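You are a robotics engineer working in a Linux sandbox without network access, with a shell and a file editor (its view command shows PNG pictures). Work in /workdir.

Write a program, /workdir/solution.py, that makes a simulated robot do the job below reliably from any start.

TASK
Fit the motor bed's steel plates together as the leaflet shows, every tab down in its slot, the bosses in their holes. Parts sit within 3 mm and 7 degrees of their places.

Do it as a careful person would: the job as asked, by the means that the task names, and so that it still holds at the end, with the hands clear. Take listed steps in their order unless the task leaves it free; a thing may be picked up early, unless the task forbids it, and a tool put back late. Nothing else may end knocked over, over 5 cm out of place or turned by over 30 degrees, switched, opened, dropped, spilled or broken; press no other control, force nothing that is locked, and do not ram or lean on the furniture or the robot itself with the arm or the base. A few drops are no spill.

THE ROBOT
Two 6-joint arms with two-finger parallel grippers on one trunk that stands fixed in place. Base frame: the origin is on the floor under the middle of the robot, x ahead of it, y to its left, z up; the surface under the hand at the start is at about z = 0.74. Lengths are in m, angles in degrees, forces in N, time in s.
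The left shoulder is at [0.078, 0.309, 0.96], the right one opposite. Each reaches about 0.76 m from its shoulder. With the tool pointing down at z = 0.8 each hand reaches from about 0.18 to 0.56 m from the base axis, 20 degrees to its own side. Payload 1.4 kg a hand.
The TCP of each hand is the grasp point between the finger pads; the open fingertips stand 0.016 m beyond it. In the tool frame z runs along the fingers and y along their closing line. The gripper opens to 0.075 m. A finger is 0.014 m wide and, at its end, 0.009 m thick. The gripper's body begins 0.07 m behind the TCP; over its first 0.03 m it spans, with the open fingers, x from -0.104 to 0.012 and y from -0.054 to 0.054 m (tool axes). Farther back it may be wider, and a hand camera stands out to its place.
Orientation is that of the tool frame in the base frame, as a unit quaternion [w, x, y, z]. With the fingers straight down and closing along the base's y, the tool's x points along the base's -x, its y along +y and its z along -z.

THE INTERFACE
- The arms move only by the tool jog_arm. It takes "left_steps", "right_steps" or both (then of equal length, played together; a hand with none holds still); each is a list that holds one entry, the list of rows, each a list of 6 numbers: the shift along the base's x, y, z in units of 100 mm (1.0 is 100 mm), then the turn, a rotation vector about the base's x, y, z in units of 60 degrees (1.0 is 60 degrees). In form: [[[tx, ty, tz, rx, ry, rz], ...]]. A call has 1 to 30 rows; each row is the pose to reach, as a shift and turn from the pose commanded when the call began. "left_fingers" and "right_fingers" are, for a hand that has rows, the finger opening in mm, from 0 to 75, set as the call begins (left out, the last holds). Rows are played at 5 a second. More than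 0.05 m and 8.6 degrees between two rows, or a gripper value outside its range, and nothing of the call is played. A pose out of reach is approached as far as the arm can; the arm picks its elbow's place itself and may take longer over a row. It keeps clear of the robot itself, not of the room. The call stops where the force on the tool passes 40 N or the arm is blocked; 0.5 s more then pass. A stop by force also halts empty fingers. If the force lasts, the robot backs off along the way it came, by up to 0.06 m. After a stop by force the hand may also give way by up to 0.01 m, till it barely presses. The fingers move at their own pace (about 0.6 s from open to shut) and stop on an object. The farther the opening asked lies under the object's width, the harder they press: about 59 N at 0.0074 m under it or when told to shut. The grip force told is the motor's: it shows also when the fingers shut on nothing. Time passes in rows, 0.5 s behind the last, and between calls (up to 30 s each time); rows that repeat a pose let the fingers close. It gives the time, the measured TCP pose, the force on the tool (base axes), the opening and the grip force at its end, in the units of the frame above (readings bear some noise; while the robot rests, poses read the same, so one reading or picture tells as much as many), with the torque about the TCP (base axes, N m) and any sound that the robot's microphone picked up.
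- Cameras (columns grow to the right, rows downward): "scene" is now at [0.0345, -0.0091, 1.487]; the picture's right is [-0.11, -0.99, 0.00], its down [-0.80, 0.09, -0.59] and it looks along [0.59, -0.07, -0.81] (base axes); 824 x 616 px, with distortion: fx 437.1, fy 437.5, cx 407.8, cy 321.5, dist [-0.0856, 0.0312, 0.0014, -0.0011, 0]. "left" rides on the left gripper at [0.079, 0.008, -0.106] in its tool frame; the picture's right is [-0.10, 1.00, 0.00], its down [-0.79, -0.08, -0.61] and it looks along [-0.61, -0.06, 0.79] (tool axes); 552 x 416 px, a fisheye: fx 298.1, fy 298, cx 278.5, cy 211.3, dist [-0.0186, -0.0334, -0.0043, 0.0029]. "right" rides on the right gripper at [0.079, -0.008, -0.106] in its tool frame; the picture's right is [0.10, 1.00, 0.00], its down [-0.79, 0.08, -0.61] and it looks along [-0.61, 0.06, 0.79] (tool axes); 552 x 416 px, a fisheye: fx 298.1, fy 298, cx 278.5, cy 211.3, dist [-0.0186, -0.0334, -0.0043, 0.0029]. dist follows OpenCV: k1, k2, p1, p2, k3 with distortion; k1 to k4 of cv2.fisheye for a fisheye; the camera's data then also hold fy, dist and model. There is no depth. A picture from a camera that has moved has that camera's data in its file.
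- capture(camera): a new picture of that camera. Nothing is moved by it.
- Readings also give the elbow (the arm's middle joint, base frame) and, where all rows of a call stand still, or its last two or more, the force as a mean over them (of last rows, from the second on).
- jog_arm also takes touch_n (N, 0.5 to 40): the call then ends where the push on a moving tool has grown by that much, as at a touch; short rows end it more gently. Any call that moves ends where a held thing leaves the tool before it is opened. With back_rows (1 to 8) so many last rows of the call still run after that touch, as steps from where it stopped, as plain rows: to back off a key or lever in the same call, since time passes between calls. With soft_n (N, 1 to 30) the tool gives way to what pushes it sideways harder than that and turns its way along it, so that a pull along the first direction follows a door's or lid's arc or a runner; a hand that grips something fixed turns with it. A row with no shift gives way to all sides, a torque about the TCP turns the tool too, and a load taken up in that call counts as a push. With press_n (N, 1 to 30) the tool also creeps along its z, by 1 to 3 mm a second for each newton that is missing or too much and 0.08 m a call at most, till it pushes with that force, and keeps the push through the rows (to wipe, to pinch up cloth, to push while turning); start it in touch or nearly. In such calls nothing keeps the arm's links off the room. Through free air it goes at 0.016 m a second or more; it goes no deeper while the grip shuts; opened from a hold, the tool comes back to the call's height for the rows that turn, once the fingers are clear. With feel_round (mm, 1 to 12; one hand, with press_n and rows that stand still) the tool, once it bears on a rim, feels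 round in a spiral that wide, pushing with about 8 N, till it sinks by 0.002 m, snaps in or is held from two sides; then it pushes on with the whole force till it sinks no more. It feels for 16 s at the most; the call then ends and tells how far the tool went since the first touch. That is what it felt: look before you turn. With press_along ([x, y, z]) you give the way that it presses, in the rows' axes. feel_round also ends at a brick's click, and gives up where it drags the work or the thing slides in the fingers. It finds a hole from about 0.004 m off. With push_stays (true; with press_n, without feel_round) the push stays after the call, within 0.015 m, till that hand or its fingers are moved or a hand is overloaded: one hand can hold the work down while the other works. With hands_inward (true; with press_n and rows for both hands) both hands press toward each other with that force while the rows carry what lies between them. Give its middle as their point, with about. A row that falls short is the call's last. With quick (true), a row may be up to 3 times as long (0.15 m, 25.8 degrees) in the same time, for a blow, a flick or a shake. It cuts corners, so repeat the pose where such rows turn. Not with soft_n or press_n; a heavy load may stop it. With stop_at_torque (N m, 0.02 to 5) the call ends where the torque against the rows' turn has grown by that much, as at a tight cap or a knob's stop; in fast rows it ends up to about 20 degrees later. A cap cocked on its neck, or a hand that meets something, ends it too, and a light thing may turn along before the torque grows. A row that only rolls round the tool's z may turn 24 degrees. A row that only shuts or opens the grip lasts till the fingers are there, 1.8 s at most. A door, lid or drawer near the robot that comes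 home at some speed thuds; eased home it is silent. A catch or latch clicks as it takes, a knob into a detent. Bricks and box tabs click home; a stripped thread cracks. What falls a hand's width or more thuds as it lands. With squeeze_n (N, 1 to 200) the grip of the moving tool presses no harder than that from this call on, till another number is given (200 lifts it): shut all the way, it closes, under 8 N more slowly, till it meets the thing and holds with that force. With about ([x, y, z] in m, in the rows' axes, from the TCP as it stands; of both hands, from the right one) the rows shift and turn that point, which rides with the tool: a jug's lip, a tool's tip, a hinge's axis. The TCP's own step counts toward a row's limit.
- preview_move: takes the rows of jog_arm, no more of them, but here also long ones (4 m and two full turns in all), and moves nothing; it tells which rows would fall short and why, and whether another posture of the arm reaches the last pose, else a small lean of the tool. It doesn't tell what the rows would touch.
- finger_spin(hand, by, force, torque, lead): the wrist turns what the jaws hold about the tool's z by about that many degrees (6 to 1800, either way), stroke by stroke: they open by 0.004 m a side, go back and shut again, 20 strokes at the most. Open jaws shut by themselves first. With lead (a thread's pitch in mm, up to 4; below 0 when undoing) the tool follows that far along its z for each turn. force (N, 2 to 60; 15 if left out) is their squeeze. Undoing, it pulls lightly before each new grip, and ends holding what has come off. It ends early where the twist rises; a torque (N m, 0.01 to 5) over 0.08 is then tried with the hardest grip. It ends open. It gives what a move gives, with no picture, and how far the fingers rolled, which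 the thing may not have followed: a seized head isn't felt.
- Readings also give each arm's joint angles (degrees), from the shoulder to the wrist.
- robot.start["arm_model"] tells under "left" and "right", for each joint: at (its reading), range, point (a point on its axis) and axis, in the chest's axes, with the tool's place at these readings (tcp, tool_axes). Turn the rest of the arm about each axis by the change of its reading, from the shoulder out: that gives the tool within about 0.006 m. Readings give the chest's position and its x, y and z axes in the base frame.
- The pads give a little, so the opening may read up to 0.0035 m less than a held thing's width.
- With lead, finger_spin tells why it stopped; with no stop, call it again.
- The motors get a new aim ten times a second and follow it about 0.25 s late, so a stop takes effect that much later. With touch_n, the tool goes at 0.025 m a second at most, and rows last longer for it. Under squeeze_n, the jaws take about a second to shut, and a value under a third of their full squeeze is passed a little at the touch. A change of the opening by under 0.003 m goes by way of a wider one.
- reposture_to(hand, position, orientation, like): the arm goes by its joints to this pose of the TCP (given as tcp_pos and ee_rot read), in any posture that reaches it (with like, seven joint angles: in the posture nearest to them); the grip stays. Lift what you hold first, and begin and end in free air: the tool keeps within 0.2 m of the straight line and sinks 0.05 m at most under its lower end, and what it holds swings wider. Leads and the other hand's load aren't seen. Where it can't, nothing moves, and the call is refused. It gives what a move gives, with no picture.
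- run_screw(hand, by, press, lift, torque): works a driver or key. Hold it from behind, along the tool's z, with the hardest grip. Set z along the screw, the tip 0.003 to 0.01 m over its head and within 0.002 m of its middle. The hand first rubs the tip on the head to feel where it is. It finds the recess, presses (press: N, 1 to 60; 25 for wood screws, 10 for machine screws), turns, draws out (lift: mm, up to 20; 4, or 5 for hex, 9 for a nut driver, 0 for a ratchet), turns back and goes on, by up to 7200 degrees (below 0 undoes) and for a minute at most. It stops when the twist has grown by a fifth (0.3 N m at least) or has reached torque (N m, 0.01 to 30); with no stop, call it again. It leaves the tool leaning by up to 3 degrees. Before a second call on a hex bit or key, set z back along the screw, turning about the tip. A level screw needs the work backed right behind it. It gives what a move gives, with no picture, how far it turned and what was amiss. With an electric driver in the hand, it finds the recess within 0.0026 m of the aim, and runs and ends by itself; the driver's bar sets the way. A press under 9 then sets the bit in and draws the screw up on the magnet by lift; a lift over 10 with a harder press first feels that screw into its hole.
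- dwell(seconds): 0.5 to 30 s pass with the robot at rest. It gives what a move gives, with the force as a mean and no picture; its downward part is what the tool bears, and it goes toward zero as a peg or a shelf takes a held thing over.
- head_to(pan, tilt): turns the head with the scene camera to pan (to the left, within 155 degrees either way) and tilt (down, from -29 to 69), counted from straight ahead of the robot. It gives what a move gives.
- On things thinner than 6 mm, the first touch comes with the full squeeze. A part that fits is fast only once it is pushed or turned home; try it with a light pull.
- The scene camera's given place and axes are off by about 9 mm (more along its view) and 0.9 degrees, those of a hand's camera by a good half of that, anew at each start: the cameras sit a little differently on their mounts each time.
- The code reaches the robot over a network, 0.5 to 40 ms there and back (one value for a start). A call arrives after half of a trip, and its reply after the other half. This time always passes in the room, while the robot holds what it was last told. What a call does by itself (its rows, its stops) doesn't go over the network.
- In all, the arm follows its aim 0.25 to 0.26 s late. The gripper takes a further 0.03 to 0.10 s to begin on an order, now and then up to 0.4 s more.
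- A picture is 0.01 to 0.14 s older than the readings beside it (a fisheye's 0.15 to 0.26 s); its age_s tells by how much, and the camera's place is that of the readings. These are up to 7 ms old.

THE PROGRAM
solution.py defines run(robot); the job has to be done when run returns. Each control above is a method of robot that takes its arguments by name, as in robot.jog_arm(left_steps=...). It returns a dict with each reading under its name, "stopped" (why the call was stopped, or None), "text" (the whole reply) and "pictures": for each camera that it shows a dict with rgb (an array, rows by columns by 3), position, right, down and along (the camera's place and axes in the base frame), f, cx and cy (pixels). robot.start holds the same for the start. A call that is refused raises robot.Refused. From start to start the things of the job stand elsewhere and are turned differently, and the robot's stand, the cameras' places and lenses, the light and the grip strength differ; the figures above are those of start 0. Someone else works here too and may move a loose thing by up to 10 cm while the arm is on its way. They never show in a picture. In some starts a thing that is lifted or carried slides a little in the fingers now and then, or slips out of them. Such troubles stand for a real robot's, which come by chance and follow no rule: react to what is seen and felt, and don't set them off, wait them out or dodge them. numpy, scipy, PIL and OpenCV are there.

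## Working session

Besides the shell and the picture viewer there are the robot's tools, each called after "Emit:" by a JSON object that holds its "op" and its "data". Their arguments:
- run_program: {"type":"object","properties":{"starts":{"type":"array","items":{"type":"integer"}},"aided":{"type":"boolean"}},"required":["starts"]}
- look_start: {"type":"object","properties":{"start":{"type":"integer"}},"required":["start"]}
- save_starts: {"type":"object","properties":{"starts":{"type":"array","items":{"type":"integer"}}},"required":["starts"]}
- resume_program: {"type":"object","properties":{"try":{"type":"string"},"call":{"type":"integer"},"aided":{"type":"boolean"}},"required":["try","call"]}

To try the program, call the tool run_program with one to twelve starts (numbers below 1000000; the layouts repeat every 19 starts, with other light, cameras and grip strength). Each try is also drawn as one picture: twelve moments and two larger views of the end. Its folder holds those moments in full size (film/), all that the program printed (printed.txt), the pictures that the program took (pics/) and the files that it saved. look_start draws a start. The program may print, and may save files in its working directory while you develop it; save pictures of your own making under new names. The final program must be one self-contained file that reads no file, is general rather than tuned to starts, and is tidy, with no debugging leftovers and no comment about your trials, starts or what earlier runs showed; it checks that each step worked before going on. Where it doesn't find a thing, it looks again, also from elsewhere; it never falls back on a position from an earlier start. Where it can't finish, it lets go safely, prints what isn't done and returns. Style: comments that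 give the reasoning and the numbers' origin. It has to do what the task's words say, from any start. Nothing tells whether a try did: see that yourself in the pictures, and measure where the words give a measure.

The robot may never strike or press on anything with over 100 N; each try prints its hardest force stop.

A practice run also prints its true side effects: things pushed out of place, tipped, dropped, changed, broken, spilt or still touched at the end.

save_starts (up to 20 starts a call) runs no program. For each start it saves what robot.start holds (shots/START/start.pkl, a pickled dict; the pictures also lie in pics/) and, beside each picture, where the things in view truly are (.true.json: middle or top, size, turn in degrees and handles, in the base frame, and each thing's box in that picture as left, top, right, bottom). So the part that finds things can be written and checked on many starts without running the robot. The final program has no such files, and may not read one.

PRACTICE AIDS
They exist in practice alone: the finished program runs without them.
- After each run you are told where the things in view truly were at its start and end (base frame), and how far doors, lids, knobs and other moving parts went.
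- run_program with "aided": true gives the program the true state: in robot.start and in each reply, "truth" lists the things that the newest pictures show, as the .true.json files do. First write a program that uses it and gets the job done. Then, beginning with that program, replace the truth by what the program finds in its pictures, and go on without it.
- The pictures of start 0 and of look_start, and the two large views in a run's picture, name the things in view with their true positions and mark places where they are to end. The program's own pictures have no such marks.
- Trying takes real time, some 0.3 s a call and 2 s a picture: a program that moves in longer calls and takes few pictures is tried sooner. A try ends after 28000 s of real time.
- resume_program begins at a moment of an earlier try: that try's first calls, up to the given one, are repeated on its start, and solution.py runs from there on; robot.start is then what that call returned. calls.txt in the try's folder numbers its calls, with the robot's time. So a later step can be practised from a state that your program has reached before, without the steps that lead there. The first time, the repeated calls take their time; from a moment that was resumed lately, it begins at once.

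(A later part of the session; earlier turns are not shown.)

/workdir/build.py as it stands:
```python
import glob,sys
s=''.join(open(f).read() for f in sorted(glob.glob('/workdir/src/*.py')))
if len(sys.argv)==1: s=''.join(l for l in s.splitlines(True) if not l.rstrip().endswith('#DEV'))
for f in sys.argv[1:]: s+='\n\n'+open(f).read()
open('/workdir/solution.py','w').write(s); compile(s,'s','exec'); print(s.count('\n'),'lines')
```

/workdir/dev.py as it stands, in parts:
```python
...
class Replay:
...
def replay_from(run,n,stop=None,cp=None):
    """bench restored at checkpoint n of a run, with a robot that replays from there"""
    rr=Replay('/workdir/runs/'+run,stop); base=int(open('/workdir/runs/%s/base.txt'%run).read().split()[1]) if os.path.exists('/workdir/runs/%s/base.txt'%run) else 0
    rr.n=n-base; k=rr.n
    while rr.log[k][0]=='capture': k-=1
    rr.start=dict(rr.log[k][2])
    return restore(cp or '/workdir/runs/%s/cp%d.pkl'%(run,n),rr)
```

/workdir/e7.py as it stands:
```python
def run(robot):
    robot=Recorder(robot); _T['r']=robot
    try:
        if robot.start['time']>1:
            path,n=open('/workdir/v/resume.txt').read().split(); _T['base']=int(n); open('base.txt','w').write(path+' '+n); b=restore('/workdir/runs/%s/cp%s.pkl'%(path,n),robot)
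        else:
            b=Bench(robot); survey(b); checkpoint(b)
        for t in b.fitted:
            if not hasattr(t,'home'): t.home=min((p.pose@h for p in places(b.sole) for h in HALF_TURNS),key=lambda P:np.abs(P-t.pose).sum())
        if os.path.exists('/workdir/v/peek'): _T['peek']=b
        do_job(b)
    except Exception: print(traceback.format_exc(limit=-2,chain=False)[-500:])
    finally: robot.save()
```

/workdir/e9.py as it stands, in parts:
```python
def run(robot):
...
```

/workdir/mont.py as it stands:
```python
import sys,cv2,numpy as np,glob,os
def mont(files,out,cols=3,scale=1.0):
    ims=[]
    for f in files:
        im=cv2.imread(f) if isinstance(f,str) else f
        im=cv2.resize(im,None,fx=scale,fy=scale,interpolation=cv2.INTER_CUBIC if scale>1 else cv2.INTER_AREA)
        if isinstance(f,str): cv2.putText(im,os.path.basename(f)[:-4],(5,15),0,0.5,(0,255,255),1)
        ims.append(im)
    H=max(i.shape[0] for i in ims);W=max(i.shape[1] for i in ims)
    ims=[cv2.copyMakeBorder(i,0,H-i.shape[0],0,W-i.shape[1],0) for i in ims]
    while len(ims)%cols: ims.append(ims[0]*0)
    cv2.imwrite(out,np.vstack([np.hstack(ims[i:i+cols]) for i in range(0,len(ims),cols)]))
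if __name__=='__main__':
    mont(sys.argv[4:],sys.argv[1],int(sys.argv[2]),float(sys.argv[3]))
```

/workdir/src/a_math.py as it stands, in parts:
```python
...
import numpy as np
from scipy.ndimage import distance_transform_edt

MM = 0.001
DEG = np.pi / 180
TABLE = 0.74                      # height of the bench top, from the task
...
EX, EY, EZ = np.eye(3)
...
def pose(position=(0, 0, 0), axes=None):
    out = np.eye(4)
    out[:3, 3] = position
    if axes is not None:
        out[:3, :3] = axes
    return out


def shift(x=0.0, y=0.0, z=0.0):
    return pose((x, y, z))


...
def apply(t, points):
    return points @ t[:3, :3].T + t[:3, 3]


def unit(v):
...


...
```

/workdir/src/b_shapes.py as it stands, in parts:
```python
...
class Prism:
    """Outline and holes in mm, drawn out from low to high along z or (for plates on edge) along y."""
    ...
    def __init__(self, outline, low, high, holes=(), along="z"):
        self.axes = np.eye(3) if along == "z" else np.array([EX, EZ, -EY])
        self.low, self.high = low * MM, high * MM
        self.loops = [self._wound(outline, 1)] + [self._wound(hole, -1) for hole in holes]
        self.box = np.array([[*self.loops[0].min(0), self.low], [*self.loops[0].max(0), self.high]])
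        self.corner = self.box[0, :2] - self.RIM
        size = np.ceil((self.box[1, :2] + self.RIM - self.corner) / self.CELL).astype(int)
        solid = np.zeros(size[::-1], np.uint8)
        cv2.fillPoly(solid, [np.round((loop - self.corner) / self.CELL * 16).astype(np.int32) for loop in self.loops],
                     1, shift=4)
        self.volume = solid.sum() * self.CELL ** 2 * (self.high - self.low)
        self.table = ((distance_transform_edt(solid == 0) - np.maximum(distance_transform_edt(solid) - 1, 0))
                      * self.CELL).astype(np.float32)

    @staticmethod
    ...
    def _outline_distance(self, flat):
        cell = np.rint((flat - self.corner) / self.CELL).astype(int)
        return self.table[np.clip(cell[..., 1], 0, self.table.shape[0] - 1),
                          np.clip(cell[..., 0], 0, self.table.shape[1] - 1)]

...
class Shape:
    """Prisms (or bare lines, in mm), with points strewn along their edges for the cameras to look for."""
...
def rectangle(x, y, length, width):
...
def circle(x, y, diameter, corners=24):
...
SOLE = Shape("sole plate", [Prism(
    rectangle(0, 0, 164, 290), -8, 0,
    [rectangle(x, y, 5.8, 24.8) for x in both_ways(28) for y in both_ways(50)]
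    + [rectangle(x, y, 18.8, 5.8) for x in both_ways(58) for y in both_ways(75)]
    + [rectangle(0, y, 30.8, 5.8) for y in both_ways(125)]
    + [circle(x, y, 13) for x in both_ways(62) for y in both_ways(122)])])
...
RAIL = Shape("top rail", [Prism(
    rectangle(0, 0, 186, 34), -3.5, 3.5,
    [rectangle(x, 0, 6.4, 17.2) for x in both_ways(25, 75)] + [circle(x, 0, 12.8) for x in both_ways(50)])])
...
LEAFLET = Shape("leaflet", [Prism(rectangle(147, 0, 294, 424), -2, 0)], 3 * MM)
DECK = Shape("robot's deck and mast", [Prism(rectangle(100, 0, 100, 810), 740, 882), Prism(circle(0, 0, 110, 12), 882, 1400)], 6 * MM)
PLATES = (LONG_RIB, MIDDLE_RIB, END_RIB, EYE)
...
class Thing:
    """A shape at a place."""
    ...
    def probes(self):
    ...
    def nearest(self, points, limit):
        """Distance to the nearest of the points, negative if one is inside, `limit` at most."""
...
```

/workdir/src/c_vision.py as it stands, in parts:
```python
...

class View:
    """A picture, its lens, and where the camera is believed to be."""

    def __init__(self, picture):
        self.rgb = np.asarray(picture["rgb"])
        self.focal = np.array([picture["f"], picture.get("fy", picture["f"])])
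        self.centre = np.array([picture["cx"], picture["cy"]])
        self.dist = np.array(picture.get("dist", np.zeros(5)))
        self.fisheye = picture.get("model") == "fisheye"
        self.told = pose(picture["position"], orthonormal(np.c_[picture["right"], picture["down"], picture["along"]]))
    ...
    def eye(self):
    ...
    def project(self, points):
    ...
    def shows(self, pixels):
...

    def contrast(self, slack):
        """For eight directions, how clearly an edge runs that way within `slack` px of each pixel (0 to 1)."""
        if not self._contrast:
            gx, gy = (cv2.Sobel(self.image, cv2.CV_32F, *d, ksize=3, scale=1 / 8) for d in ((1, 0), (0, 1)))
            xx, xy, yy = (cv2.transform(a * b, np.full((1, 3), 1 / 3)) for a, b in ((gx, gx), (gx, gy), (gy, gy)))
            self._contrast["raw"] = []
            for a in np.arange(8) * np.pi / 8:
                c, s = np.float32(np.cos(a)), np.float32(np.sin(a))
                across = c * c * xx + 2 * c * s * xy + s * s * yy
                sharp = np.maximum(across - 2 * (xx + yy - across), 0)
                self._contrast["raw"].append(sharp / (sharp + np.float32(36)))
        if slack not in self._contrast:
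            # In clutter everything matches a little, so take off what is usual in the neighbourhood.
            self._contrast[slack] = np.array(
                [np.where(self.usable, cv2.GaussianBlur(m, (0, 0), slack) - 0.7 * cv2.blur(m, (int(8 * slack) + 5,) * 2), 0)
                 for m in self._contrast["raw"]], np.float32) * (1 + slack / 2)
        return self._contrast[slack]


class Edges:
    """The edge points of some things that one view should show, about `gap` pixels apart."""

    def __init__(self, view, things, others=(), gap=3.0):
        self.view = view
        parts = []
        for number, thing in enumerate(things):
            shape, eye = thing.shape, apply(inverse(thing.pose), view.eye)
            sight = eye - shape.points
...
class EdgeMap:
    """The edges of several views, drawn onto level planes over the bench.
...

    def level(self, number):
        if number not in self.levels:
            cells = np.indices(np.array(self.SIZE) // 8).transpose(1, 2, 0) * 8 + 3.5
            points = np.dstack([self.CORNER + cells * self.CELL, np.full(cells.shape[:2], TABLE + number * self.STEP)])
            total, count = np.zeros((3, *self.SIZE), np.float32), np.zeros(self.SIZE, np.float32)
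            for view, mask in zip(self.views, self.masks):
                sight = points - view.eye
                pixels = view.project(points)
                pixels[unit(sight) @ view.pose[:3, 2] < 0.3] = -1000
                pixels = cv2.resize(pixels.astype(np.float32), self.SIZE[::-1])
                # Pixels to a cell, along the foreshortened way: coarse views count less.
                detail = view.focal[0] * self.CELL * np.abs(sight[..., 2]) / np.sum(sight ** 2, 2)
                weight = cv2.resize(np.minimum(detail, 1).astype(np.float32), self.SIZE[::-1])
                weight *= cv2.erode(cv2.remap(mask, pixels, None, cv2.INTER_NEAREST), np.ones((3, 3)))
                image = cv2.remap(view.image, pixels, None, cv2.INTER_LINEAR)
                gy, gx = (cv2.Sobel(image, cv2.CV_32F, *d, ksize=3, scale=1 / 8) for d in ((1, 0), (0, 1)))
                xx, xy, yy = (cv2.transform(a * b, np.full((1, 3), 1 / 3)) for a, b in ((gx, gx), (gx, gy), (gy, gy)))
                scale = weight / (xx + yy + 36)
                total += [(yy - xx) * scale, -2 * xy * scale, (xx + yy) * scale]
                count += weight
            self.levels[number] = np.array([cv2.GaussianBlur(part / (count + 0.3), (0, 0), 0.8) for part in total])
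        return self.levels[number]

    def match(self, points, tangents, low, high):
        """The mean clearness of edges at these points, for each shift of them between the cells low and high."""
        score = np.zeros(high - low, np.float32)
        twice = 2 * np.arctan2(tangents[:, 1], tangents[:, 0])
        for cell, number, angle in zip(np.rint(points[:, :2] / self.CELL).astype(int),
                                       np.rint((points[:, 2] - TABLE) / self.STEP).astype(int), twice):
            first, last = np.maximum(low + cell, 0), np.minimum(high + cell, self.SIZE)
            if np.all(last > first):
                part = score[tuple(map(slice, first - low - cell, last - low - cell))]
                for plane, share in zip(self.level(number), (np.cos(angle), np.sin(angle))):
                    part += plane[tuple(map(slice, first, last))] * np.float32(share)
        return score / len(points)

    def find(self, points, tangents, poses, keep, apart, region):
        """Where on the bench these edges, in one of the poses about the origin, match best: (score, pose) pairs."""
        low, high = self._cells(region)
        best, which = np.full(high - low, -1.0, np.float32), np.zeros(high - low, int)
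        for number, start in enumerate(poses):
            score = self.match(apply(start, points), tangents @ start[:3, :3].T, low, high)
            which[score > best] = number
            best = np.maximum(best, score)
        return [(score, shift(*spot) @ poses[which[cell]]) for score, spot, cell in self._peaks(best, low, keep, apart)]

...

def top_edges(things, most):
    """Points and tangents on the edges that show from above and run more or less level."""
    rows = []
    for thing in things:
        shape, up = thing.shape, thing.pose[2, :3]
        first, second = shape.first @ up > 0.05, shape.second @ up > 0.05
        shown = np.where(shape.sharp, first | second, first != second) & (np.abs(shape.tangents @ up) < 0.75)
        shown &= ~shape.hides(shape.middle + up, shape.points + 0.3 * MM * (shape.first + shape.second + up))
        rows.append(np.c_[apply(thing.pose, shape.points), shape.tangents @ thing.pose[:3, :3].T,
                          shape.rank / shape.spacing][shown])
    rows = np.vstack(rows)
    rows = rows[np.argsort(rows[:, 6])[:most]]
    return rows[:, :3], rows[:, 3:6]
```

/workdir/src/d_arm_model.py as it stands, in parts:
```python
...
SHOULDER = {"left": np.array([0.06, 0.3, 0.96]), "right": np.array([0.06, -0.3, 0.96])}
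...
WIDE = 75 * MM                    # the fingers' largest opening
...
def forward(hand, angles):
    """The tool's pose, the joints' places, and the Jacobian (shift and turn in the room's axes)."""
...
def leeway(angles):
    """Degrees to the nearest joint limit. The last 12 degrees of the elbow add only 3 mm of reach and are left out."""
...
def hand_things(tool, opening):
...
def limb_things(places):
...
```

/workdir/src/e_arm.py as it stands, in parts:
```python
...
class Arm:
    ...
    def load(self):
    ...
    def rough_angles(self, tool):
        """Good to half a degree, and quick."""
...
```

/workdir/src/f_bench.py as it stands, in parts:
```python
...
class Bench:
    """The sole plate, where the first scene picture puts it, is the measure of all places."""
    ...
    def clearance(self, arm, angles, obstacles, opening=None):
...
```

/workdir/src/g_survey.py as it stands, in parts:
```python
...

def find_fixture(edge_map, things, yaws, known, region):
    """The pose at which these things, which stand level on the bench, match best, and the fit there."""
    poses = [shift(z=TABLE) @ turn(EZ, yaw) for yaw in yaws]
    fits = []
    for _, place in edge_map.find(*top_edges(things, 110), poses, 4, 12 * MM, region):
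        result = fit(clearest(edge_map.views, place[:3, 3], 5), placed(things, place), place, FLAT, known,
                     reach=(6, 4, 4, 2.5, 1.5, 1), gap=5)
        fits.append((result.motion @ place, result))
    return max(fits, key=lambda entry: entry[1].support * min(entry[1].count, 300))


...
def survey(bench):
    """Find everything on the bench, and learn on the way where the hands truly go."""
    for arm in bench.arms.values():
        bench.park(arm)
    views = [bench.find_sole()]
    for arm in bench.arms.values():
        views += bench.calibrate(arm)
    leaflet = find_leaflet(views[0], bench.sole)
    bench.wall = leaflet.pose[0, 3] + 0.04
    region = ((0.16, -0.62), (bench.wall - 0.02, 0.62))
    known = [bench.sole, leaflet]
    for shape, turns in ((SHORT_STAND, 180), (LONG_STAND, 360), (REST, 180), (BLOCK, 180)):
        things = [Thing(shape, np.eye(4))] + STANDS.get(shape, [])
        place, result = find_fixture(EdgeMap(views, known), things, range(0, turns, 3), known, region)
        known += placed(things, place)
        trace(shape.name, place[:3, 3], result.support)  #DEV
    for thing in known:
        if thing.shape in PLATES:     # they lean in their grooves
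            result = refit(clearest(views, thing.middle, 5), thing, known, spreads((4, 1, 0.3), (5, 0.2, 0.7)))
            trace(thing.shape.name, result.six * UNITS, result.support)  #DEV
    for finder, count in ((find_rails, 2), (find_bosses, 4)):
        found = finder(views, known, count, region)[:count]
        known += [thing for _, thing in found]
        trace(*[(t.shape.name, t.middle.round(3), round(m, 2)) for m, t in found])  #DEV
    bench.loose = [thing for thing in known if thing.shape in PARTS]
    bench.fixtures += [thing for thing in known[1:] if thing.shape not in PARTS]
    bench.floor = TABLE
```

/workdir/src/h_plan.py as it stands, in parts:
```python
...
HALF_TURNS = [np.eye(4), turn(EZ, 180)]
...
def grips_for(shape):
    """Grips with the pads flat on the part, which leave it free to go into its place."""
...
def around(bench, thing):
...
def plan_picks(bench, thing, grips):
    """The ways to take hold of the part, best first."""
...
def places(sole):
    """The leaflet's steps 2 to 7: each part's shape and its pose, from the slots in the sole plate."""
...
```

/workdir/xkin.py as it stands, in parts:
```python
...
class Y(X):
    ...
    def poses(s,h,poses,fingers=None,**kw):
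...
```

```bash
cd /workdir && python3 - <<'E'
import pickle,collections,re
D=pickle.load(open('runs/021_start12/prev.pkl','rb'))
c=collections.Counter(re.sub(r'[-\d.]+','#',r)[:150] for Q,r in D)
for k,v in c.most_common(14): print(v,k)
print([r for Q,r in D if 'meet' in r][0])
E
```

```text
288 every row is in reach
15 left hand would fall short: row #, #, #, #, #, # (row #: the arm would meet the robot's body; short by # m and # degrees; no clear posture reaches the
11 left hand would fall short: row #, # (row #: the arm would meet the robot's body; short by # m and # degrees; no clear posture reaches the last pose f
11 left hand would fall short: row #, #, #, #, #, #, #, #, # (row #: the arm would meet the robot's body; short by # m and # degrees; no clear posture re
11 left hand would fall short: row #, #, # (row #: the arm would meet the robot's body; short by # m and # degrees; no clear posture reaches the last pos
11 left hand would fall short: row # (row #: the arm would meet the robot's body; short by # m and # degrees; no clear posture reaches the last pose from
10 left hand would fall short: row #, #, #, #, # (row #: the arm would meet the robot's body; short by # m and # degrees; no clear posture reaches the la
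9 left hand would fall short: row #, #, #, # (row #: the arm would meet the robot's body; short by # m and # degrees; no clear posture reaches the last 
8 left hand would fall short: row #, #, #, #, #, #, # (row #: the arm would meet the robot's body; short by # m and # degrees; no clear posture reaches 
8 left hand would fall short: row #, #, #, #, #, #, #, #, #, #, #, #, #, #, # (row #: the arm would meet the robot's body; short by # m and # degrees; n
6 left hand would fall short: row #, #, #, #, #, #, #, #, #, #, #, #, # (row #: the arm would meet the robot's body; short by # m and # degrees; no clea
6 left hand would fall short: row #, #, #, #, #, #, #, #, #, #, #, # (row #: the arm would meet the robot's body; short by # m and # degrees; no clear p
5 left hand would fall short: row #, #, #, #, #, #, #, #, #, #, # (row #: the arm would meet the robot's body; short by # m and # degrees; no clear post
5 left hand would fall short: row #, #, #, #, #, #, #, #, #, # (row #: the arm would meet the robot's body; short by # m and # degrees; no clear posture
left hand would fall short: row 29, 30 (row 29: the arm would meet the robot's body; short by 0.004 m and 4.0 degrees; no clear posture reaches the last pose from here; it does with the tool turned by [-9.0, 27.0, -8.0] degrees about the base axes)
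```

```bash
cd /workdir && cat > t31.py <<'E'
exec(open('dev.py').read())
import re
D=pickle.load(open('runs/021_start12/prev.pkl','rb'))
good=[];bad=[];oth=0
for Q,r in D:
    m=re.search(r'\(row (\d+): ([^;]*);',r)
    if not m: good+=Q[8::3]; continue
    k=int(m.group(1))-1
    if 'body' in m.group(2): bad.append(Q[k]); good+=Q[8:k]
    else: oth+=1; print(m.group(2),Q[k]/DEG)
print(len(good),len(bad),oth)
BASE=Shape('shoulder',[Prism(circle(0,0,100,12),-80,35)],5*MM)
def feats(q):
    tool,pl,_=forward('left',q); H=hand_things(tool,WIDE); L=limb_things(pl)
    def d(obs,mov): return min(min(o.nearest(m.probes,0.1),m.nearest(o.probes,0.1)) for o in obs for m in mov)/MM
    return [d([Thing(BASE,pose(SHOULDER['left']))],H),d(L[:1],H),d([Thing(DECK,np.eye(4))],H+L[1:]),d(L[1:2],H[:2]+H[3:]),d(L[1:2],H[2:3])]
B=np.array([feats(q) for q in bad]); G=np.array([feats(q) for q in good[::3]])
pickle.dump((bad,B,good[::3],G),open('v/self.pkl','wb'))
print('good min',np.percentile(G,[0,0.5,2],axis=0))
for q,f in list(zip(bad,B))[:70]: print(np.round(q/DEG).astype(int),np.round(f).astype(int),np.round(forward('left',q)[0][:3,3],2))
E
python3 t31.py
```

```text
4221 132 0
good min [[ -9.81 -18.35 -50.68   2.   -15.  ]
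 [  1.51  -9.95 -24.8   26.18 -14.41]
 [ 10.43  -0.77  -2.78  35.21 -13.88]]
[-64 -61  60 -20  49  -7] [-10 -23  51  40  -7] [0.2  0.31 0.97]
[-82  39 -10 -35  20 -16] [100 100 -21  60  -9] [ 0.19 -0.1   0.87]
[-38 -19  67 -68 -25  37] [ 40  23 -11  54 -13] [0.15 0.11 0.85]
[ 59 -56  74 -41 -58  73] [ 10   4  11  28 -11] [0.25 0.3  0.97]
[ 23 -36  49 -17  -3 -71] [ 7 -7 33 60  3] [0.15 0.38 0.93]
[-54  40  12 -53 -38 -40] [100 100   9  60 -14] [ 0.21 -0.04  0.79]
[ 45 -60  64 -46 -38 -34] [ -6 -20  46  60 -13] [0.23 0.35 0.94]
[-16 -51  59 -31 -14  55] [10 -7 17 60 -6] [0.17 0.19 0.93]
[ 48 -32  66 -55  -6 -52] [ 50  32  -1  60 -11] [0.17 0.45 0.86]
[ -4   9  43 -12 -29 -71] [27 11  9 60 -5] [0.15 0.25 0.89]
[ 65 -37  73 -72  19  18] [ -2  20 -10  65 -12] [0.11 0.5  0.86]
[-14  31  40 -40  -4 -25] [60 46  7 60 -8] [0.19 0.27 0.79]
[-29  39  49 -63  13   2] [ 17  51 -34  60 -12] [0.18 0.28 0.73]
[-72  19  21 -66   2  83] [100 100  -9  70  -9] [ 0.16 -0.13  0.88]
[-75  48 -22 -28   8   7] [100 100 -21  60  -4] [ 0.19 -0.11  0.84]
[ 26 -46  56 -27   2  48] [ 4 -7 14 60 -2] [0.18 0.33 0.92]
[ 19 -40  44 -13  -1   1] [38 -9 59 60  5] [0.15 0.33 0.96]
[-72   8  29 -35  18  53] [100  98 -13  60  -9] [0.16 0.07 0.88]
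[  0  -3  57 -28 -23 105] [ -4  -7 -10  58  -7] [0.17 0.2  0.87]
[ -5  16  42 -25  16  25] [34  9  0 60 -4] [0.17 0.32 0.86]
[ 51   1  71 -86 -34  34] [ 33  19   2  50 -10] [0.25 0.36 0.81]
[ -2 -24  48 -16  18 -36] [11 -5 34 53 -2] [0.16 0.37 0.94]
[ 27 -50  45 -12  46  48] [  1 -11  60  60  -7] [0.1  0.43 1.  ]
[  6 -29  50 -40  -6  -2] [-3 -1 60 60 -8] [0.24 0.3  0.92]
[ 10  50  48 -67  40 -40] [ 63  65 -20  42 -14] [0.16 0.45 0.74]
[-68  26  24 -55   1  67] [100 100 -11  62  -9] [ 0.16 -0.03  0.81]
[ 68  -6  51 -49 -12 -35] [ 51  31  15  60 -11] [0.14 0.47 0.85]
[-34 -17  65 -57  20  77] [ 60  55  -1  70 -12] [0.22 0.21 0.83]
[ 59  36  52 -75 -37  51] [ 81  73  21  42 -12] [0.26 0.39 0.76]
[-47  42  34 -49  50  23] [ 60  60 -15  60 -13] [0.28 0.24 0.78]
[ 61 -51  56 -51  -9   9] [ -3  -8  32  60 -11] [0.19 0.46 0.97]
[-37  41  26 -39 -24  13] [ 83  60   1  60 -10] [0.18 0.12 0.78]
[ 65  14  52 -65  33  30] [ 49  60 -16  60 -13] [0.08 0.51 0.79]
[ -8  -5  51 -40 -47   4] [  4  -7  23  60 -12] [0.19 0.16 0.91]
[  3  10  68 -78 -38  43] [ 49  33   6  43 -12] [0.21 0.18 0.81]
[ 36   3  60 -62 -36 -36] [ 17  31 -30  60 -14] [0.23 0.33 0.81]
[-33  27  51 -50  33  -1] [  8  11   4  60 -14] [0.2  0.32 0.8 ]
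[-18  28  60 -84 -50  79] [ 81  82   0  33 -10] [0.2  0.09 0.81]
[ 46  12  33 -27  -8   8] [65 38 17 60 -3] [0.2  0.41 0.87]
[ 97   1  54 -49 -16   2] [  4  -2  32  60 -11] [0.09 0.45 0.83]
[-25 -39  47 -31 -26   5] [12 -4 58 60 -9] [0.16 0.17 0.97]
[-24  16  42 -39 -31 -64] [ 60  60   0  60 -11] [0.2  0.18 0.82]
[ 44   4  41 -33  -5  32] [62 42  2 60 -5] [0.21 0.39 0.87]
[ 82   6  47 -39 -40 -68] [ 61  60  11  60 -13] [0.16 0.46 0.85]
[ 94 -13  58 -37 -35  22] [ 19  -1 -14  60 -12] [0.16 0.42 0.9 ]
[ -9  29  46 -49 -42  61] [ 80  78  11  39 -13] [0.21 0.13 0.83]
[ 38  60  19 -21  44 -89] [100 100  20  44  -7] [0.14 0.55 0.78]
[ 55  -1  47 -38 -19 -66] [61 60  3 60 -9] [0.17 0.44 0.85]
[ 80 -58  73 -45 -55  38] [ 14   3  13  39 -12] [0.23 0.37 0.95]
[ 64   2  54 -43 -51 -28] [ -4  -9  11  60 -13] [0.22 0.37 0.87]
[ 74   1  65 -91   2 -14] [53 63 -9 69 -2] [0.11 0.54 0.79]
[ 58   5  39 -29 -20  -8] [39 22 12 60 -7] [0.19 0.41 0.88]
[ 57  27  34 -11  -2  76] [35 48 -1 60  4] [0.17 0.37 0.86]
[-20   3  63 -87  -7   2] [ 46  64 -14  73  -4] [0.27 0.2  0.79]
[-71  24  44 -67  48 -20] [ 72  60  -4  42 -13] [0.26 0.13 0.82]
[-75  41 -13 -29   9  11] [100 100 -25  60  -4] [ 0.18 -0.08  0.85]
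[-65  31   7 -15  13   6] [100  60  -2  60  -1] [0.2  0.08 0.88]
[ -9   3  45 -17  49  25] [  5 -10  23  60  -7] [0.19 0.4  0.93]
[ 17  20  46 -48  45  66] [ 63  76  15  60 -13] [0.2  0.44 0.8 ]
[-99   4  46 -95  61  51] [100 100 -48  60  -6] [ 0.13 -0.07  0.93]
[  6 -44  49 -14 -23  95] [ 0  2 60 60 -4] [0.19 0.21 0.98]
[-58  52   7 -13  17   1] [100  60   5  55  -2] [0.21 0.15 0.81]
[ -6  21  37 -25  -4 -40] [57 56  7 60 -2] [0.2  0.3  0.85]
[ 81 -22  46 -26 -19  -6] [ 6 -6 24 60 -5] [0.13 0.42 0.92]
[ 13  -3  45 -14   9  10] [ 18 -12   5  60   1] [0.13 0.33 0.91]
[-36  30  26 -17 -51 -49] [68 60  1 60 -7] [0.15 0.1  0.88]
[  2  17  54 -50 -28  18] [ 24   5   1  60 -13] [0.18 0.21 0.82]
[ 20 -35  47 -24  -3  -7] [ 17 -11  43  60  -1] [0.18 0.34 0.94]
[ -7 -36  48 -34   0  -9] [ 0 -4 60 60 -5] [0.23 0.29 0.94]
[ 73   8  42 -26  -4  37] [ 43  42 -18  60  -2] [0.14 0.41 0.87]
```

```bash
cd /workdir && cat > t32.py <<'E'
exec(open('dev.py').read())
bad,B,good,G=pickle.load(open('v/self.pkl','rb'))
def dd(D,q):
    tool,pl,_=forward('left',q); H=hand_things(tool,WIDE)+limb_things(pl)[1:]; o=Thing(D,np.eye(4))
    return min(o.nearest(m.probes,0.1) for m in H)/MM
for x,y,z in ((150,405,882),(170,470,902),(175,470,902),(165,500,900),(180,440,905)):
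    D=Shape('d',[Prism(rectangle(x-100,0,200,2*y),740,z)],20*MM)
    b=np.array([dd(D,q) for q in bad]); g=np.array([dd(D,q) for q in good])
    own=B[:,1]<8
    print(x,y,z,'bad missed',np.sort(b[~own])[::-1][:14].round(),'good rejected',np.sum(g<1.5),len(g))
k=np.argsort(-b*~own)[:6]
for i in k: print(np.round(bad[i]/DEG),B[i].round(),forward('left',bad[i])[0][:3,3])
E
python3 t32.py
```

```text
150 405 882 bad missed [99. 42. 27. 25. 24. 22. 21. 20. 17. 15. 15. 13. 11. 11.] good rejected 33 1407
170 470 902 bad missed [ 79.  22.  -9. -10. -12. -12. -13. -14. -14. -14. -15. -15. -15. -15.] good rejected 160 1407
175 470 902 bad missed [ 79.  22. -14. -15. -16. -16. -17. -18. -18. -19. -19. -20. -20. -20.] good rejected 171 1407
165 500 900 bad missed [ 81.  24.  -4.  -5.  -7.  -7.  -7.  -9.  -9. -10. -10. -10. -11. -11.] good rejected 164 1407
180 440 905 bad missed [ 76.  19.  -7. -10. -14. -14. -16. -16. -18. -19. -20. -21. -21. -22.] good rejected 158 1407
[-98.   3.  22. -71.  47.  74.] [100. 100. -49.  60. -13.] [ 0.09 -0.14  1.02]
[-86.  -4.  39. -88.  15.  59.] [100. 100. -48.  78.  -6.] [ 0.1  -0.12  0.96]
[-64. -61.  60. -20.  49.  -7.] [-10. -23.  51.  40.  -7.] [0.2  0.31 0.97]
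[ 59. -56.  74. -41. -58.  73.] [ 10.   4.  11.  28. -11.] [0.25 0.3  0.97]
[-16. -51.  59. -31. -14.  55.] [10. -7. 17. 60. -6.] [0.17 0.19 0.93]
[ 26. -46.  56. -27.   2.  48.] [ 4. -7. 14. 60. -2.] [0.18 0.33 0.92]
```

```bash
cd /workdir && cat > t33.py <<'E'
exec(open('dev.py').read())
b=replay_from('020_start12',344)
t=[t for t in b.loose if t.shape is RAIL][0]; g=places(b.sole)[9]
picks=plan_picks(b,t,grips_for(RAIL)); ob=around(b,t)
for p in picks[:14]:
    tip=apply(p.grip.tool,np.array([0,0,.016]))/MM; o=[]
    for s in HALF_TURNS:
        tools=[shift(z=z)@g.pose@s@p.grip.tool for z in (.0025,.02,.04)]
        o.append((np.round(p.arm.rough_angles(tools[0])/DEG).astype(int),round(leeway(p.arm.rough_angles(tools[0]))),[round(ob.clearance(hand_things(T,.044))/MM,1) for T in tools]))
    print(p.arm.hand,round(p.cost,1),-round(np.arctan2(p.grip.tool[0,2],-p.grip.tool[2,2])/DEG),tip.round(),*o)
E
python3 t33.py
```

```text
right 10.7 -10 [51.  0. -2.] (array([ 55,  34,   7, -46,   6,  37]), 44, [np.float64(4.4), np.float64(21.6), 25.0]) (array([  42,   20,   29,  -39,   -7, -129]), -11, [np.float64(4.4), np.float64(21.2), 25.0])
right 10.9 -20 [52.  0. -1.] (array([ 52,  27,  18, -58,  13,  38]), 56, [np.float64(4.7), np.float64(21.8), 25.0]) (array([  46,   26,   21,  -28,  -13, -135]), -17, [np.float64(4.4), np.float64(21.2), 25.0])
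right 11.3 -30 [53.  0.  0.] (array([ 49,  22,  28, -71,  20,  39]), 57, [np.float64(4.9), np.float64(21.8), 25.0]) (array([  49,   33,   11,  -18,  -18, -141]), -23, [np.float64(4.3), np.float64(21.2), 25.0])
right 11.6 0 [50.  0. -3.] (array([ 58,  42,  -5, -34,   1,  35]), 32, [np.float64(4.4), np.float64(21.6), 25.0]) (array([  37,   15,   37,  -49,    1, -124]), -6, [np.float64(3.9), np.float64(21.1), 25.0])
right 11.8 -40 [54.  0.  1.] (array([ 46,  19,  38, -84,  27,  39]), 47, [np.float64(4.8), np.float64(21.5), 25.0]) (array([  52,   41,    1,   -6,  -23, -147]), -29, [np.float64(4.2), np.float64(21.2), 25.0])
right 12.6 -50 [55.  0.  2.] (array([  42,   18,   46, -100,   35,   38]), 39, [np.float64(4.4), np.float64(21.8), 25.0]) (array([  55,   50,   -9,    6,  -26, -153]), -35, [np.float64(4.4), np.float64(21.1), 25.0])
```

```bash
cd /workdir && cat > t34.py <<'E'
exec(open('dev.py').read())
import resource
rss=lambda:resource.getrusage(resource.RUSAGE_SELF).ru_maxrss//1024
print('base',rss()); t0=time.time()
rr=Replay('/workdir/runs/'+sys.argv[1]); b=Bench(rr)
_t=trace
def trace(*w): _t(*w,'| rss',rss(),'t',time.time()-t0)
survey(b); print(rss(),time.time()-t0)
E
python3 t34.py 016_start12 | cut -c1-200; free -m; cat /sys/fs/cgroup/memory.max /sys/fs/cgroup/cpu.max 2>/dev/null; ps aux | head
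```

```text
base 147
short plate stand [0.367 0.320 0.740] 0.73 | rss 465 t 28.29
long plate stand [0.324 -0.293 0.740] 0.71 | rss 465 t 44.20
rail rest [0.513 0.089 0.740] 0.62 | rss 465 t 52.31
boss block [0.506 -0.160 0.740] 0.92 | rss 465 t 58.62
sloped end rib [-0.39 -1.23 -0.23 -0.84 0.01 -0.05] 0.77 | rss 465 t 58.70
sloped end rib [-0.01 -0.00 -0.08 -0.22 0.01 -0.06] 0.79 | rss 465 t 58.80
square middle rib [-0.22 -0.50 -0.06 -0.35 0.02 0.05] 0.79 | rss 465 t 58.90
square middle rib [-0.14 -0.17 -0.02 -0.21 0.04 -0.08] 0.80 | rss 465 t 58.99
long rib [0.03 0.06 -0.27 0.12 0.02 -0.01] 0.78 | rss 465 t 59.10
long rib [0.08 -0.55 -0.45 -0.71 -0.03 -0.03] 0.72 | rss 465 t 59.27
lifting eye [-0.18 0.08 -0.16 -0.05 0.01 0.17] 0.73 | rss 465 t 59.44
lifting eye [0.02 0.19 -0.11 -0.04 0.01 0.09] 0.71 | rss 465 t 59.60
(top rail [0.317 -0.008 0.751] 0.85) (top rail [0.526 0.065 0.758] 0.84) | rss 465 t 71.39
(round boss [0.321 -0.067 0.759] 0.80) (round boss [0.547 -0.296 0.751] 0.74) (round boss [0.532 -0.355 0.751] 0.71) (round boss [0.234 -0.185 0.750] 0.70) | rss 477 t 77.02
477 77.02418184280396
               total        used        free      shared  buff/cache   available
Mem:            3987         363        3528          13         315        3623
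Swap:              0           0           0
USER       PID %CPU %MEM    VSZ   RSS TTY      STAT START   TIME COMMAND
root         1  0.3  0.3  67688 13292 ?        S<Ll 07:04   0:57 /process_api --firecracker-init --addr 0.0.0.0:2024 --max-ws-buffer-size 32768 --block-local-connections --log-vsock-port 5002 --control-vsock-port 5001 --listen-vsock-port 2024 --tcp-readiness-only --auth-required
root         2  0.0  0.0      0     0 ?        S    07:04   0:00 [kthreadd]
root         3  0.0  0.0      0     0 ?        S    07:04   0:00 [pool_workqueue_release]
root         4  0.0  0.0      0     0 ?        I<   07:04   0:00 [kworker/R-rcu_gp]
root         5  0.0  0.0      0     0 ?        I<   07:04   0:00 [kworker/R-sync_wq]
root         6  0.0  0.0      0     0 ?        I<   07:04   0:00 [kworker/R-kvfree_rcu_reclaim]
root         7  0.0  0.0      0     0 ?        I<   07:04   0:00 [kworker/R-slub_flushwq]
root         8  0.0  0.0      0     0 ?        I<   07:04   0:00 [kworker/R-netns]
root        10  0.0  0.0      0     0 ?        I<   07:04   0:00 [kworker/0:0H-kblockd]
```

Emit:
{"op": "run_program", "data": {"starts": [12]}}

```text
start 12: the program ran to its end; ended at 0 s after 0 calls; force stops 0; side effects: none; picture: runs/022_start12/film.png
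truly, at the start (base frame, m): square middle rib middle [0.393, 0.317, 0.779], turned -29.0 degrees; long rib middle [0.332, -0.317, 0.78], turned -9.0 degrees; sloped end rib middle [0.418, 0.362, 0.783], turned -29.0 degrees; lifting eye middle [0.291, -0.255, 0.78], turned -9.0 degrees; top rail middle [0.327, -0.032, 0.751], turned -173.0 degrees; square middle rib middle [0.367, 0.272, 0.779], turned -29.0 degrees; long rib middle [0.323, -0.372, 0.78], turned -9.0 degrees; sloped end rib middle [0.342, 0.226, 0.783], turned -29.0 degrees; lifting eye middle [0.39, -0.271, 0.78], turned -9.0 degrees; top rail middle [0.536, 0.039, 0.757], turned -68.0 degrees; round boss middle [0.539, -0.38, 0.751], turned 153.0 degrees; round boss middle [0.555, -0.322, 0.751], turned 129.0 degrees; round boss middle [0.243, -0.208, 0.75], turned 2.0 degrees; round boss middle [0.331, -0.091, 0.759], turned -61.0 degrees; sole plate middle [0.325, -0.035, 0.744], turned -90.0 degrees; long plate stand middle [0.332, -0.317, 0.753], turned -99.0 degrees
truly, at the end (base frame, m): square middle rib middle [0.393, 0.317, 0.779], turned -29.0 degrees; long rib middle [0.332, -0.317, 0.78], turned -9.0 degrees; sloped end rib middle [0.418, 0.362, 0.783], turned -29.0 degrees; lifting eye middle [0.291, -0.255, 0.78], turned -9.0 degrees; top rail middle [0.327, -0.032, 0.751], turned -173.0 degrees; square middle rib middle [0.367, 0.272, 0.779], turned -29.0 degrees; long rib middle [0.323, -0.372, 0.78], turned -9.0 degrees; sloped end rib middle [0.342, 0.226, 0.783], turned -29.0 degrees; lifting eye middle [0.39, -0.271, 0.78], turned -9.0 degrees; top rail middle [0.536, 0.039, 0.757], turned -68.0 degrees; round boss middle [0.539, -0.38, 0.751], turned 153.0 degrees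; round boss middle [0.555, -0.322, 0.751], turned 129.0 degrees; round boss middle [0.243, -0.208, 0.75], turned 2.0 degrees; round boss middle [0.331, -0.091, 0.759], turned -61.0 degrees; sole plate middle [0.325, -0.035, 0.744], turned -90.0 degrees; long plate stand middle [0.332, -0.317, 0.753], turned -99.0 degrees
2 ['MemTotal:', '4082952', 'kB', 'MemFree:', '3601700'] 5576 /workdir/runs/022_start12
```

```bash
cd /workdir && sleep 20; awk '{print $11,$12,$13,$14,$15}' v/ps.txt | sort | uniq -c | sort -rn | head -8; python3 build.py rec.py e7.py
```

```text
     40 COMMAND    
     37 /process_api --firecracker-init --addr 0.0.0.0:2024 --max-ws-buffer-size
     27 bash /dev/fd/3   
1977 lines
```

```bash
cd /workdir && python3 - <<'E'
s=open('src/a_math.py').read()
s=s.replace("from scipy.ndimage import distance_transform_edt\n","")
open('src/a_math.py','w').write(s)
s=open('src/b_shapes.py').read()
s=s.replace("""        self.table = ((distance_transform_edt(solid == 0) - np.maximum(distance_transform_edt(solid) - 1, 0))
                      * self.CELL).astype(np.float32)
""","""        outside, inside = (cv2.distanceTransform(mask, cv2.DIST_L2, cv2.DIST_MASK_PRECISE) for mask in (1 - solid, solid))
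        self.table = ((outside - np.maximum(inside - 1, 0)) * self.CELL).astype(np.float16)
""")
s=s.replace("""np.clip(cell[..., 0], 0, self.table.shape[1] - 1)]""","""np.clip(cell[..., 0], 0, self.table.shape[1] - 1)].astype(float)""")
s=s.replace("""DECK = Shape("robot's deck and mast", [Prism(rectangle(100, 0, 100, 810), 740, 882), Prism(circle(0, 0, 110, 12), 882, 1400)], 6 * MM)""",
"""# The robot's deck and mast, with the 12 mm that it wants its arms to stay off them.
DECK = Shape("robot's deck", [Prism(rectangle(112, 0, 100, 900), 820, 894), Prism(circle(0, 0, 130, 12), 894, 1400)], 6 * MM)""")
open('src/b_shapes.py','w').write(s)
s=open('src/c_vision.py').read()
a=s.index("    def contrast(self, slack):"); b=s.index("class Edges:")
s=s[:a]+'''    def contrast(self, slack):
        """For eight directions, how clearly an edge runs that way within `slack` px of each pixel (up to 120)."""
        if slack not in self._contrast:
            xx, xy, yy = gradients(self.image)
            maps = []
            for a in np.arange(8) * np.pi / 8:
                c, s = np.float32(np.cos(a)), np.float32(np.sin(a))
                across = c * c * xx + 2 * c * s * xy + s * s * yy
                sharp = np.maximum(across - 2 * (xx + yy - across), 0)
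                sharp /= sharp + np.float32(36)
                # In clutter everything matches a little, so take off what is usual in the neighbourhood.
                sharp = cv2.GaussianBlur(sharp, (0, 0), slack) - 0.7 * cv2.blur(sharp, (int(8 * slack) + 5,) * 2)
                maps.append(np.rint(120 * sharp * self.usable).astype(np.int8))
            self._contrast[slack] = np.array(maps)
        return self._contrast[slack]


'''+s[b:]
s=s.replace('''class View:
''','''def gradients(image):
    """The squares and the product of the slopes to the right and downward, as means over the colours."""
    gx, gy = (cv2.Sobel(image, cv2.CV_32F, *d, ksize=3, scale=1 / 8) for d in ((1, 0), (0, 1)))
    return [cv2.transform(a * b, np.full((1, 3), 1 / 3)) for a, b in ((gx, gx), (gx, gy), (gy, gy))]


class View:
''',1)
a=s.index("    def level(self, number):"); b=s.index("    def find(self, points")
s=s[:a]+'''    def level(self, number):
        if number not in self.levels:
            cells = np.indices(self.size // 8).transpose(1, 2, 0) * 8 + 3.5
            points = np.dstack([self.corner + cells * self.CELL, np.full(cells.shape[:2], TABLE + number * self.STEP)])
            total = np.zeros((4, *self.size), np.float32)
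            for view, mask in zip(self.views, self.masks):
                sight = points - view.eye
                pixels = view.project(points)
                pixels[unit(sight) @ view.pose[:3, 2] < 0.3] = -1000
                pixels = cv2.resize(pixels.astype(np.float32), self.size[::-1])
                # Pixels to a cell, along the foreshortened way: coarse views count less.
                detail = view.focal[0] * self.CELL * np.abs(sight[..., 2]) / np.sum(sight ** 2, 2)
                weight = cv2.resize(np.minimum(detail, 1).astype(np.float32), self.size[::-1])
                weight *= cv2.erode(cv2.remap(mask, pixels, None, cv2.INTER_NEAREST), np.ones((3, 3)))
                yy, xy, xx = gradients(cv2.remap(view.image, pixels, None, cv2.INTER_LINEAR))
                scale = weight / (xx + yy + 36)
                for plane, part in zip(total, ((yy - xx) * scale, -2 * xy * scale, (xx + yy) * scale, weight)):
                    plane += part
            self.levels[number] = [np.rint(120 * cv2.GaussianBlur(part / (total[3] + 0.3), (0, 0), 0.8)).astype(np.int8)
                                   for part in total[:3]]
        return self.levels[number]

    def match(self, points, tangents):
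        """The mean clearness of edges at these points, for each shift of them by whole cells."""
        score = np.zeros(self.size, np.int16)
        twice = np.rint(np.arctan2(tangents[:, 1], tangents[:, 0]) / (np.pi / 16)).astype(int) % 16
        numbers = np.rint((points[:, 2] - TABLE) / self.STEP).astype(int)
        for cell, number, angle in zip(np.rint(points[:, :2] / self.CELL).astype(int), numbers, twice):
            first, last = np.maximum(cell, 0), np.minimum(self.size + cell, self.size)
            if np.all(last > first):
                score[tuple(map(slice, first - cell, last - cell))] += self._along(number, angle)[tuple(map(slice, first, last))]
        return score.astype(np.float32) / (120 * len(points))

'''+s[b:]
open('src/c_vision.py','w').write(s)
E
grep -n "EdgeMap\|\.spots\|\.find(" src/*.py
```

```text
src/c_vision.py:254:class EdgeMap:
src/f_bench.py:152:            for _, place in EdgeMap([view]).find(*top_edges([Thing(SOLE, np.eye(4))], 200), turns, 4, 12 * MM,
src/g_survey.py:42:    for _, place in edge_map.find(*top_edges(things, 110), poses, 4, 12 * MM, region):
src/g_survey.py:85:    edge_map, yaws = EdgeMap(views, known), range(0, 180, 4)
src/g_survey.py:91:        for _, place in edge_map.find(*top_edges([Thing(RAIL, np.eye(4))], 70), poses, 5, 15 * MM, region):
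src/g_survey.py:135:    for spot in EdgeMap(views, known).spots(count + 7, region):
src/g_survey.py:155:        place, result = find_fixture(EdgeMap(views, known), things, range(0, turns, 3), known, region)
```

```bash
cd /workdir && python3 - <<'E'
s=open('src/c_vision.py').read()
a=s.index("class EdgeMap:"); b=s.index("def top_edges(")
s=s[:a]+'''class EdgeMap:
    """The edges of several views, drawn onto level planes over a region of the bench (its two corners).

    A level edge falls on the same cells from every view only in the plane at its true height, so it adds up there.
    """
    CELL, STEP = 1.5 * MM, 4 * MM
    FULL = 120                    # a perfectly clear edge; whole numbers add up fastest

    def __init__(self, views, region, explained=()):
        """The edges of the `explained` things are left out."""
        self.corner = np.array(region[0], float)
        self.size = 8 * np.ceil((region[1] - self.corner) / self.CELL / 8).astype(int)
        self.views, self.levels, self.masks = views, {}, [view.usable.copy() for view in views]
        for view, mask in zip(views, self.masks) if explained else ():
            drawn = np.zeros_like(mask)
            pixels = np.rint(view.project(Edges(view, explained, gap=1.5).points)).astype(int)
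            drawn[pixels[:, 1], pixels[:, 0]] = 1
            for thing in explained:
                if thing.shape is LEAFLET:    # its drawings look like parts
                    ahead = thing.probes[(thing.probes - view.eye) @ view.pose[:3, 2] > 0.05]
                    if len(ahead):
                        cv2.fillConvexPoly(drawn, cv2.convexHull(np.rint(view.project(ahead)).astype(np.int32)), 1)
            mask[cv2.dilate(drawn, np.ones((5, 5))) > 0] = 0

    def _draw(self, number):
        """For each cell, the edge's clearness times the cosine and sine of twice its direction, and the clearness."""
        cells = np.indices(self.size // 8).transpose(1, 2, 0) * 8 + 3.5
        points = np.dstack([self.corner + cells * self.CELL, np.full(cells.shape[:2], TABLE + number * self.STEP)])
        total = np.zeros((4, *self.size), np.float32)
        for view, mask in zip(self.views, self.masks):
            sight = points - view.eye
            pixels = view.project(points)
            pixels[unit(sight) @ view.pose[:3, 2] < 0.3] = -1000
            rows, columns = np.nonzero(view.shows(pixels))
            if len(rows):
                box = np.s_[rows.min():rows.max() + 1, columns.min():columns.max() + 1]
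                # Pixels to a cell, along the foreshortened way: coarse views count less.
                detail = np.minimum(view.focal[0] * self.CELL * np.abs(sight[..., 2]) / np.sum(sight ** 2, 2), 1)
                pixels, weight = (cv2.resize(a[box].astype(np.float32), None, fx=8, fy=8) for a in (pixels, detail))
                mask_here = cv2.remap(mask, pixels, None, cv2.INTER_NEAREST)
                weight *= cv2.erode(cv2.copyMakeBorder(mask_here[4:-4, 4:-4], 4, 4, 4, 4, cv2.BORDER_CONSTANT), np.ones((3, 3)))
                yy, xy, xx = gradients(cv2.remap(view.image, pixels, None, cv2.INTER_LINEAR))
                scale = weight / (xx + yy + 36)
                for plane, part in zip(total, ((yy - xx) * scale, -2 * xy * scale, (xx + yy) * scale, weight)):
                    plane[8 * box[0].start:8 * box[0].stop, 8 * box[1].start:8 * box[1].stop] += part
        return [cv2.GaussianBlur(part / (total[3] + 0.3), (0, 0), 0.8) for part in total[:3]]

    def _level(self, number):
        """How well each cell agrees with an edge at 0, 22.5, 45 and 67.5 degrees; across these, the sign turns."""
        if number not in self.levels:
            cosine, sine, _ = self._draw(number)
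            self.levels[number] = [np.rint(self.FULL * (cosine * np.cos(a) + sine * np.sin(a))).astype(np.int16)
                                   for a in np.arange(4) * np.pi / 4]
        return self.levels[number]

    def match(self, points, tangents):
        """The summed clearness of edges at these points, for each shift of them by whole cells."""
        score = np.zeros(self.size, np.int16)
        ways = np.rint(np.arctan2(tangents[:, 1], tangents[:, 0]) / (np.pi / 8)).astype(int) % 8
        cells = np.rint((points - TABLE * EZ) / [self.CELL, self.CELL, self.STEP]).astype(int)
        rows, columns = self.size.tolist()
        for (x, y, number), way in zip(cells.tolist(), ways.tolist()):
            if abs(x) < rows and abs(y) < columns:
                part = score[max(-x, 0):rows - max(x, 0), max(-y, 0):columns - max(y, 0)]
                plane = self._level(number)[way % 4][max(x, 0):rows + min(x, 0), max(y, 0):columns + min(y, 0)]
                (np.add if way < 4 else np.subtract)(part, plane, out=part)
        return score

    def find(self, points, tangents, poses, keep, apart):
        """Where these edges, in one of the poses about the origin, match best: (score, pose) pairs."""
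        best, which = np.zeros(self.size, np.int16), np.zeros(self.size, np.int16)
        for number, start in enumerate(poses):
            score = self.match(apply(start, points), tangents @ start[:3, :3].T)
            which[score > best] = number
            np.maximum(best, score, out=best)
        return [(score / self.FULL / len(points), shift(*spot) @ poses[which[cell]])
                for score, spot, cell in self._peaks(best, keep, apart)]

    def spots(self, keep):
        """Where edges of many directions crowd together, as on any small thing however it lies."""
        levels = [[cv2.GaussianBlur(plane, (0, 0), 5) for plane in self._draw(number)] for number in (3, 5)]
        score = np.max([total - np.hypot(cosine, sine) for cosine, sine, total in levels], 0)
        return [spot for _, spot, _ in self._peaks(score, keep, 22 * MM)]

    def _peaks(self, score, keep, apart):
        for _ in range(keep):
            cell = np.unravel_index(score.argmax(), score.shape)
            yield float(score[cell]), self.corner + np.array(cell) * self.CELL, cell
            cv2.circle(score, (int(cell[1]), int(cell[0])), round(apart / self.CELL), -1, -1)


'''+s[b:]
open('src/c_vision.py','w').write(s)
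s=open('src/f_bench.py').read()
s=s.replace("""            for _, place in EdgeMap([view]).find(*top_edges([Thing(SOLE, np.eye(4))], 200), turns, 4, 12 * MM,
                                                 ((0.25, -0.3), (0.7, 0.3))):""","""            edge_map = EdgeMap([view], ((0.16, -0.45), (0.8, 0.45)))
            for _, place in edge_map.find(*top_edges([Thing(SOLE, np.eye(4))], 200), turns, 4, 12 * MM):""")
open('src/f_bench.py','w').write(s)
s=open('src/g_survey.py').read()
s=s.replace("def find_fixture(edge_map, things, yaws, known, region):","def find_fixture(edge_map, things, yaws, known):").replace("poses, 4, 12 * MM, region)","poses, 4, 12 * MM)")
s=s.replace("EdgeMap(views, known), range(0, 180, 4)","EdgeMap(views, region, known), range(0, 180, 4)").replace("poses, 5, 15 * MM, region)","poses, 5, 15 * MM)")
s=s.replace("EdgeMap(views, known).spots(count + 7, region)","EdgeMap(views, region, known).spots(count + 7)")
s=s.replace("find_fixture(EdgeMap(views, known), things, range(0, turns, 3), known, region)","find_fixture(EdgeMap(views, region, known), things, range(0, turns, 3), known)")
s=s.replace("region = ((0.16, -0.62), (bench.wall - 0.02, 0.62))","region = ((0.16, -0.64), (bench.wall, 0.64))")
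open('src/g_survey.py','w').write(s)
E
cat > t35.py <<'E'
exec(open('dev.py').read())
import cProfile,pstats,resource
rr=Replay('/workdir/runs/'+sys.argv[1]); b=Bench(rr)
cProfile.run('survey(b)','v/prof'); pstats.Stats('v/prof').sort_stats('cumtime').print_stats(22); print(resource.getrusage(resource.RUSAGE_SELF).ru_maxrss//1024)
E
python3 t35.py 016_start12 | cut -c1-150
```

```text
replay diverged at 16 jog_arm captureTraceback (most recent call last):
  File "/workdir/t35.py", line 4, in <module>
    cProfile.run('survey(b)','v/prof'); pstats.Stats('v/prof').sort_stats('cumtime').print_stats(22); print(resource.getrusage(resource.RUSAGE_SELF).ru_maxrss//1024)
    ~~~~~~~~~~~~^^^^^^^^^^^^^^^^^^^^^^
    return _pyprofile._Utils(Profile).run(statement, filename, sort)
           ~~~~~~~~~~~~~~~~~~~~~~~~~~~~~~^^^^^^^^^^^^^^^^^^^^^^^^^^^
    prof.run(statement)
    ~~~~~~~~^^^^^^^^^^^
    return self.runctx(cmd, dict, dict)
           ~~~~~~~~~~~^^^^^^^^^^^^^^^^^
    exec(cmd, globals, locals)
    ~~~~^^^^^^^^^^^^^^^^^^^^^^
  File "<string>", line 1, in <module>
  File "/workdir/src/g_survey.py", line 148, in survey
    views += bench.calibrate(arm)
             ~~~~~~~~~~~~~~~^^^^^
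  File "/workdir/src/f_bench.py", line 189, in calibrate
    self.park(arm)
    ~~~~~~~~~^^^^^
  File "/workdir/src/f_bench.py", line 90, in park
    self.travel(arm, self.parking(arm))
    ~~~~~~~~~~~^^^^^^^^^^^^^^^^^^^^^^^^
  File "/workdir/src/f_bench.py", line 81, in travel
    arm.follow(path + [goal] * 2, fingers=fingers)
    ~~~~~~~~~~^^^^^^^^^^^^^^^^^^^^^^^^^^^^^^^^^^^^
  File "/workdir/src/e_arm.py", line 127, in follow
    self._play(aims, **({} if fingers is None else {self.hand + "_fingers": float(fingers / MM)}))
    ~~~~~~~~~~^^^^^^^^^^^^^^^^^^^^^^^^^^^^^^^^^^^^^^^^^^^^^^^^^^^^^^^^^^^^^^^^^^^^^^^^^^^^^^^^^^^^
  File "/workdir/src/e_arm.py", line 89, in _play
    reply = self.link.call("jog_arm", **steps, **options)
  File "/workdir/src/e_arm.py", line 18, in call
    self.reading = getattr(self.robot, control)(**arguments)
                   ~~~~~~~~~~~~~~~~~~~~~~~~~~~~^^^^^^^^^^^^^
  File "<string>", line 66, in f
Replay.End
```

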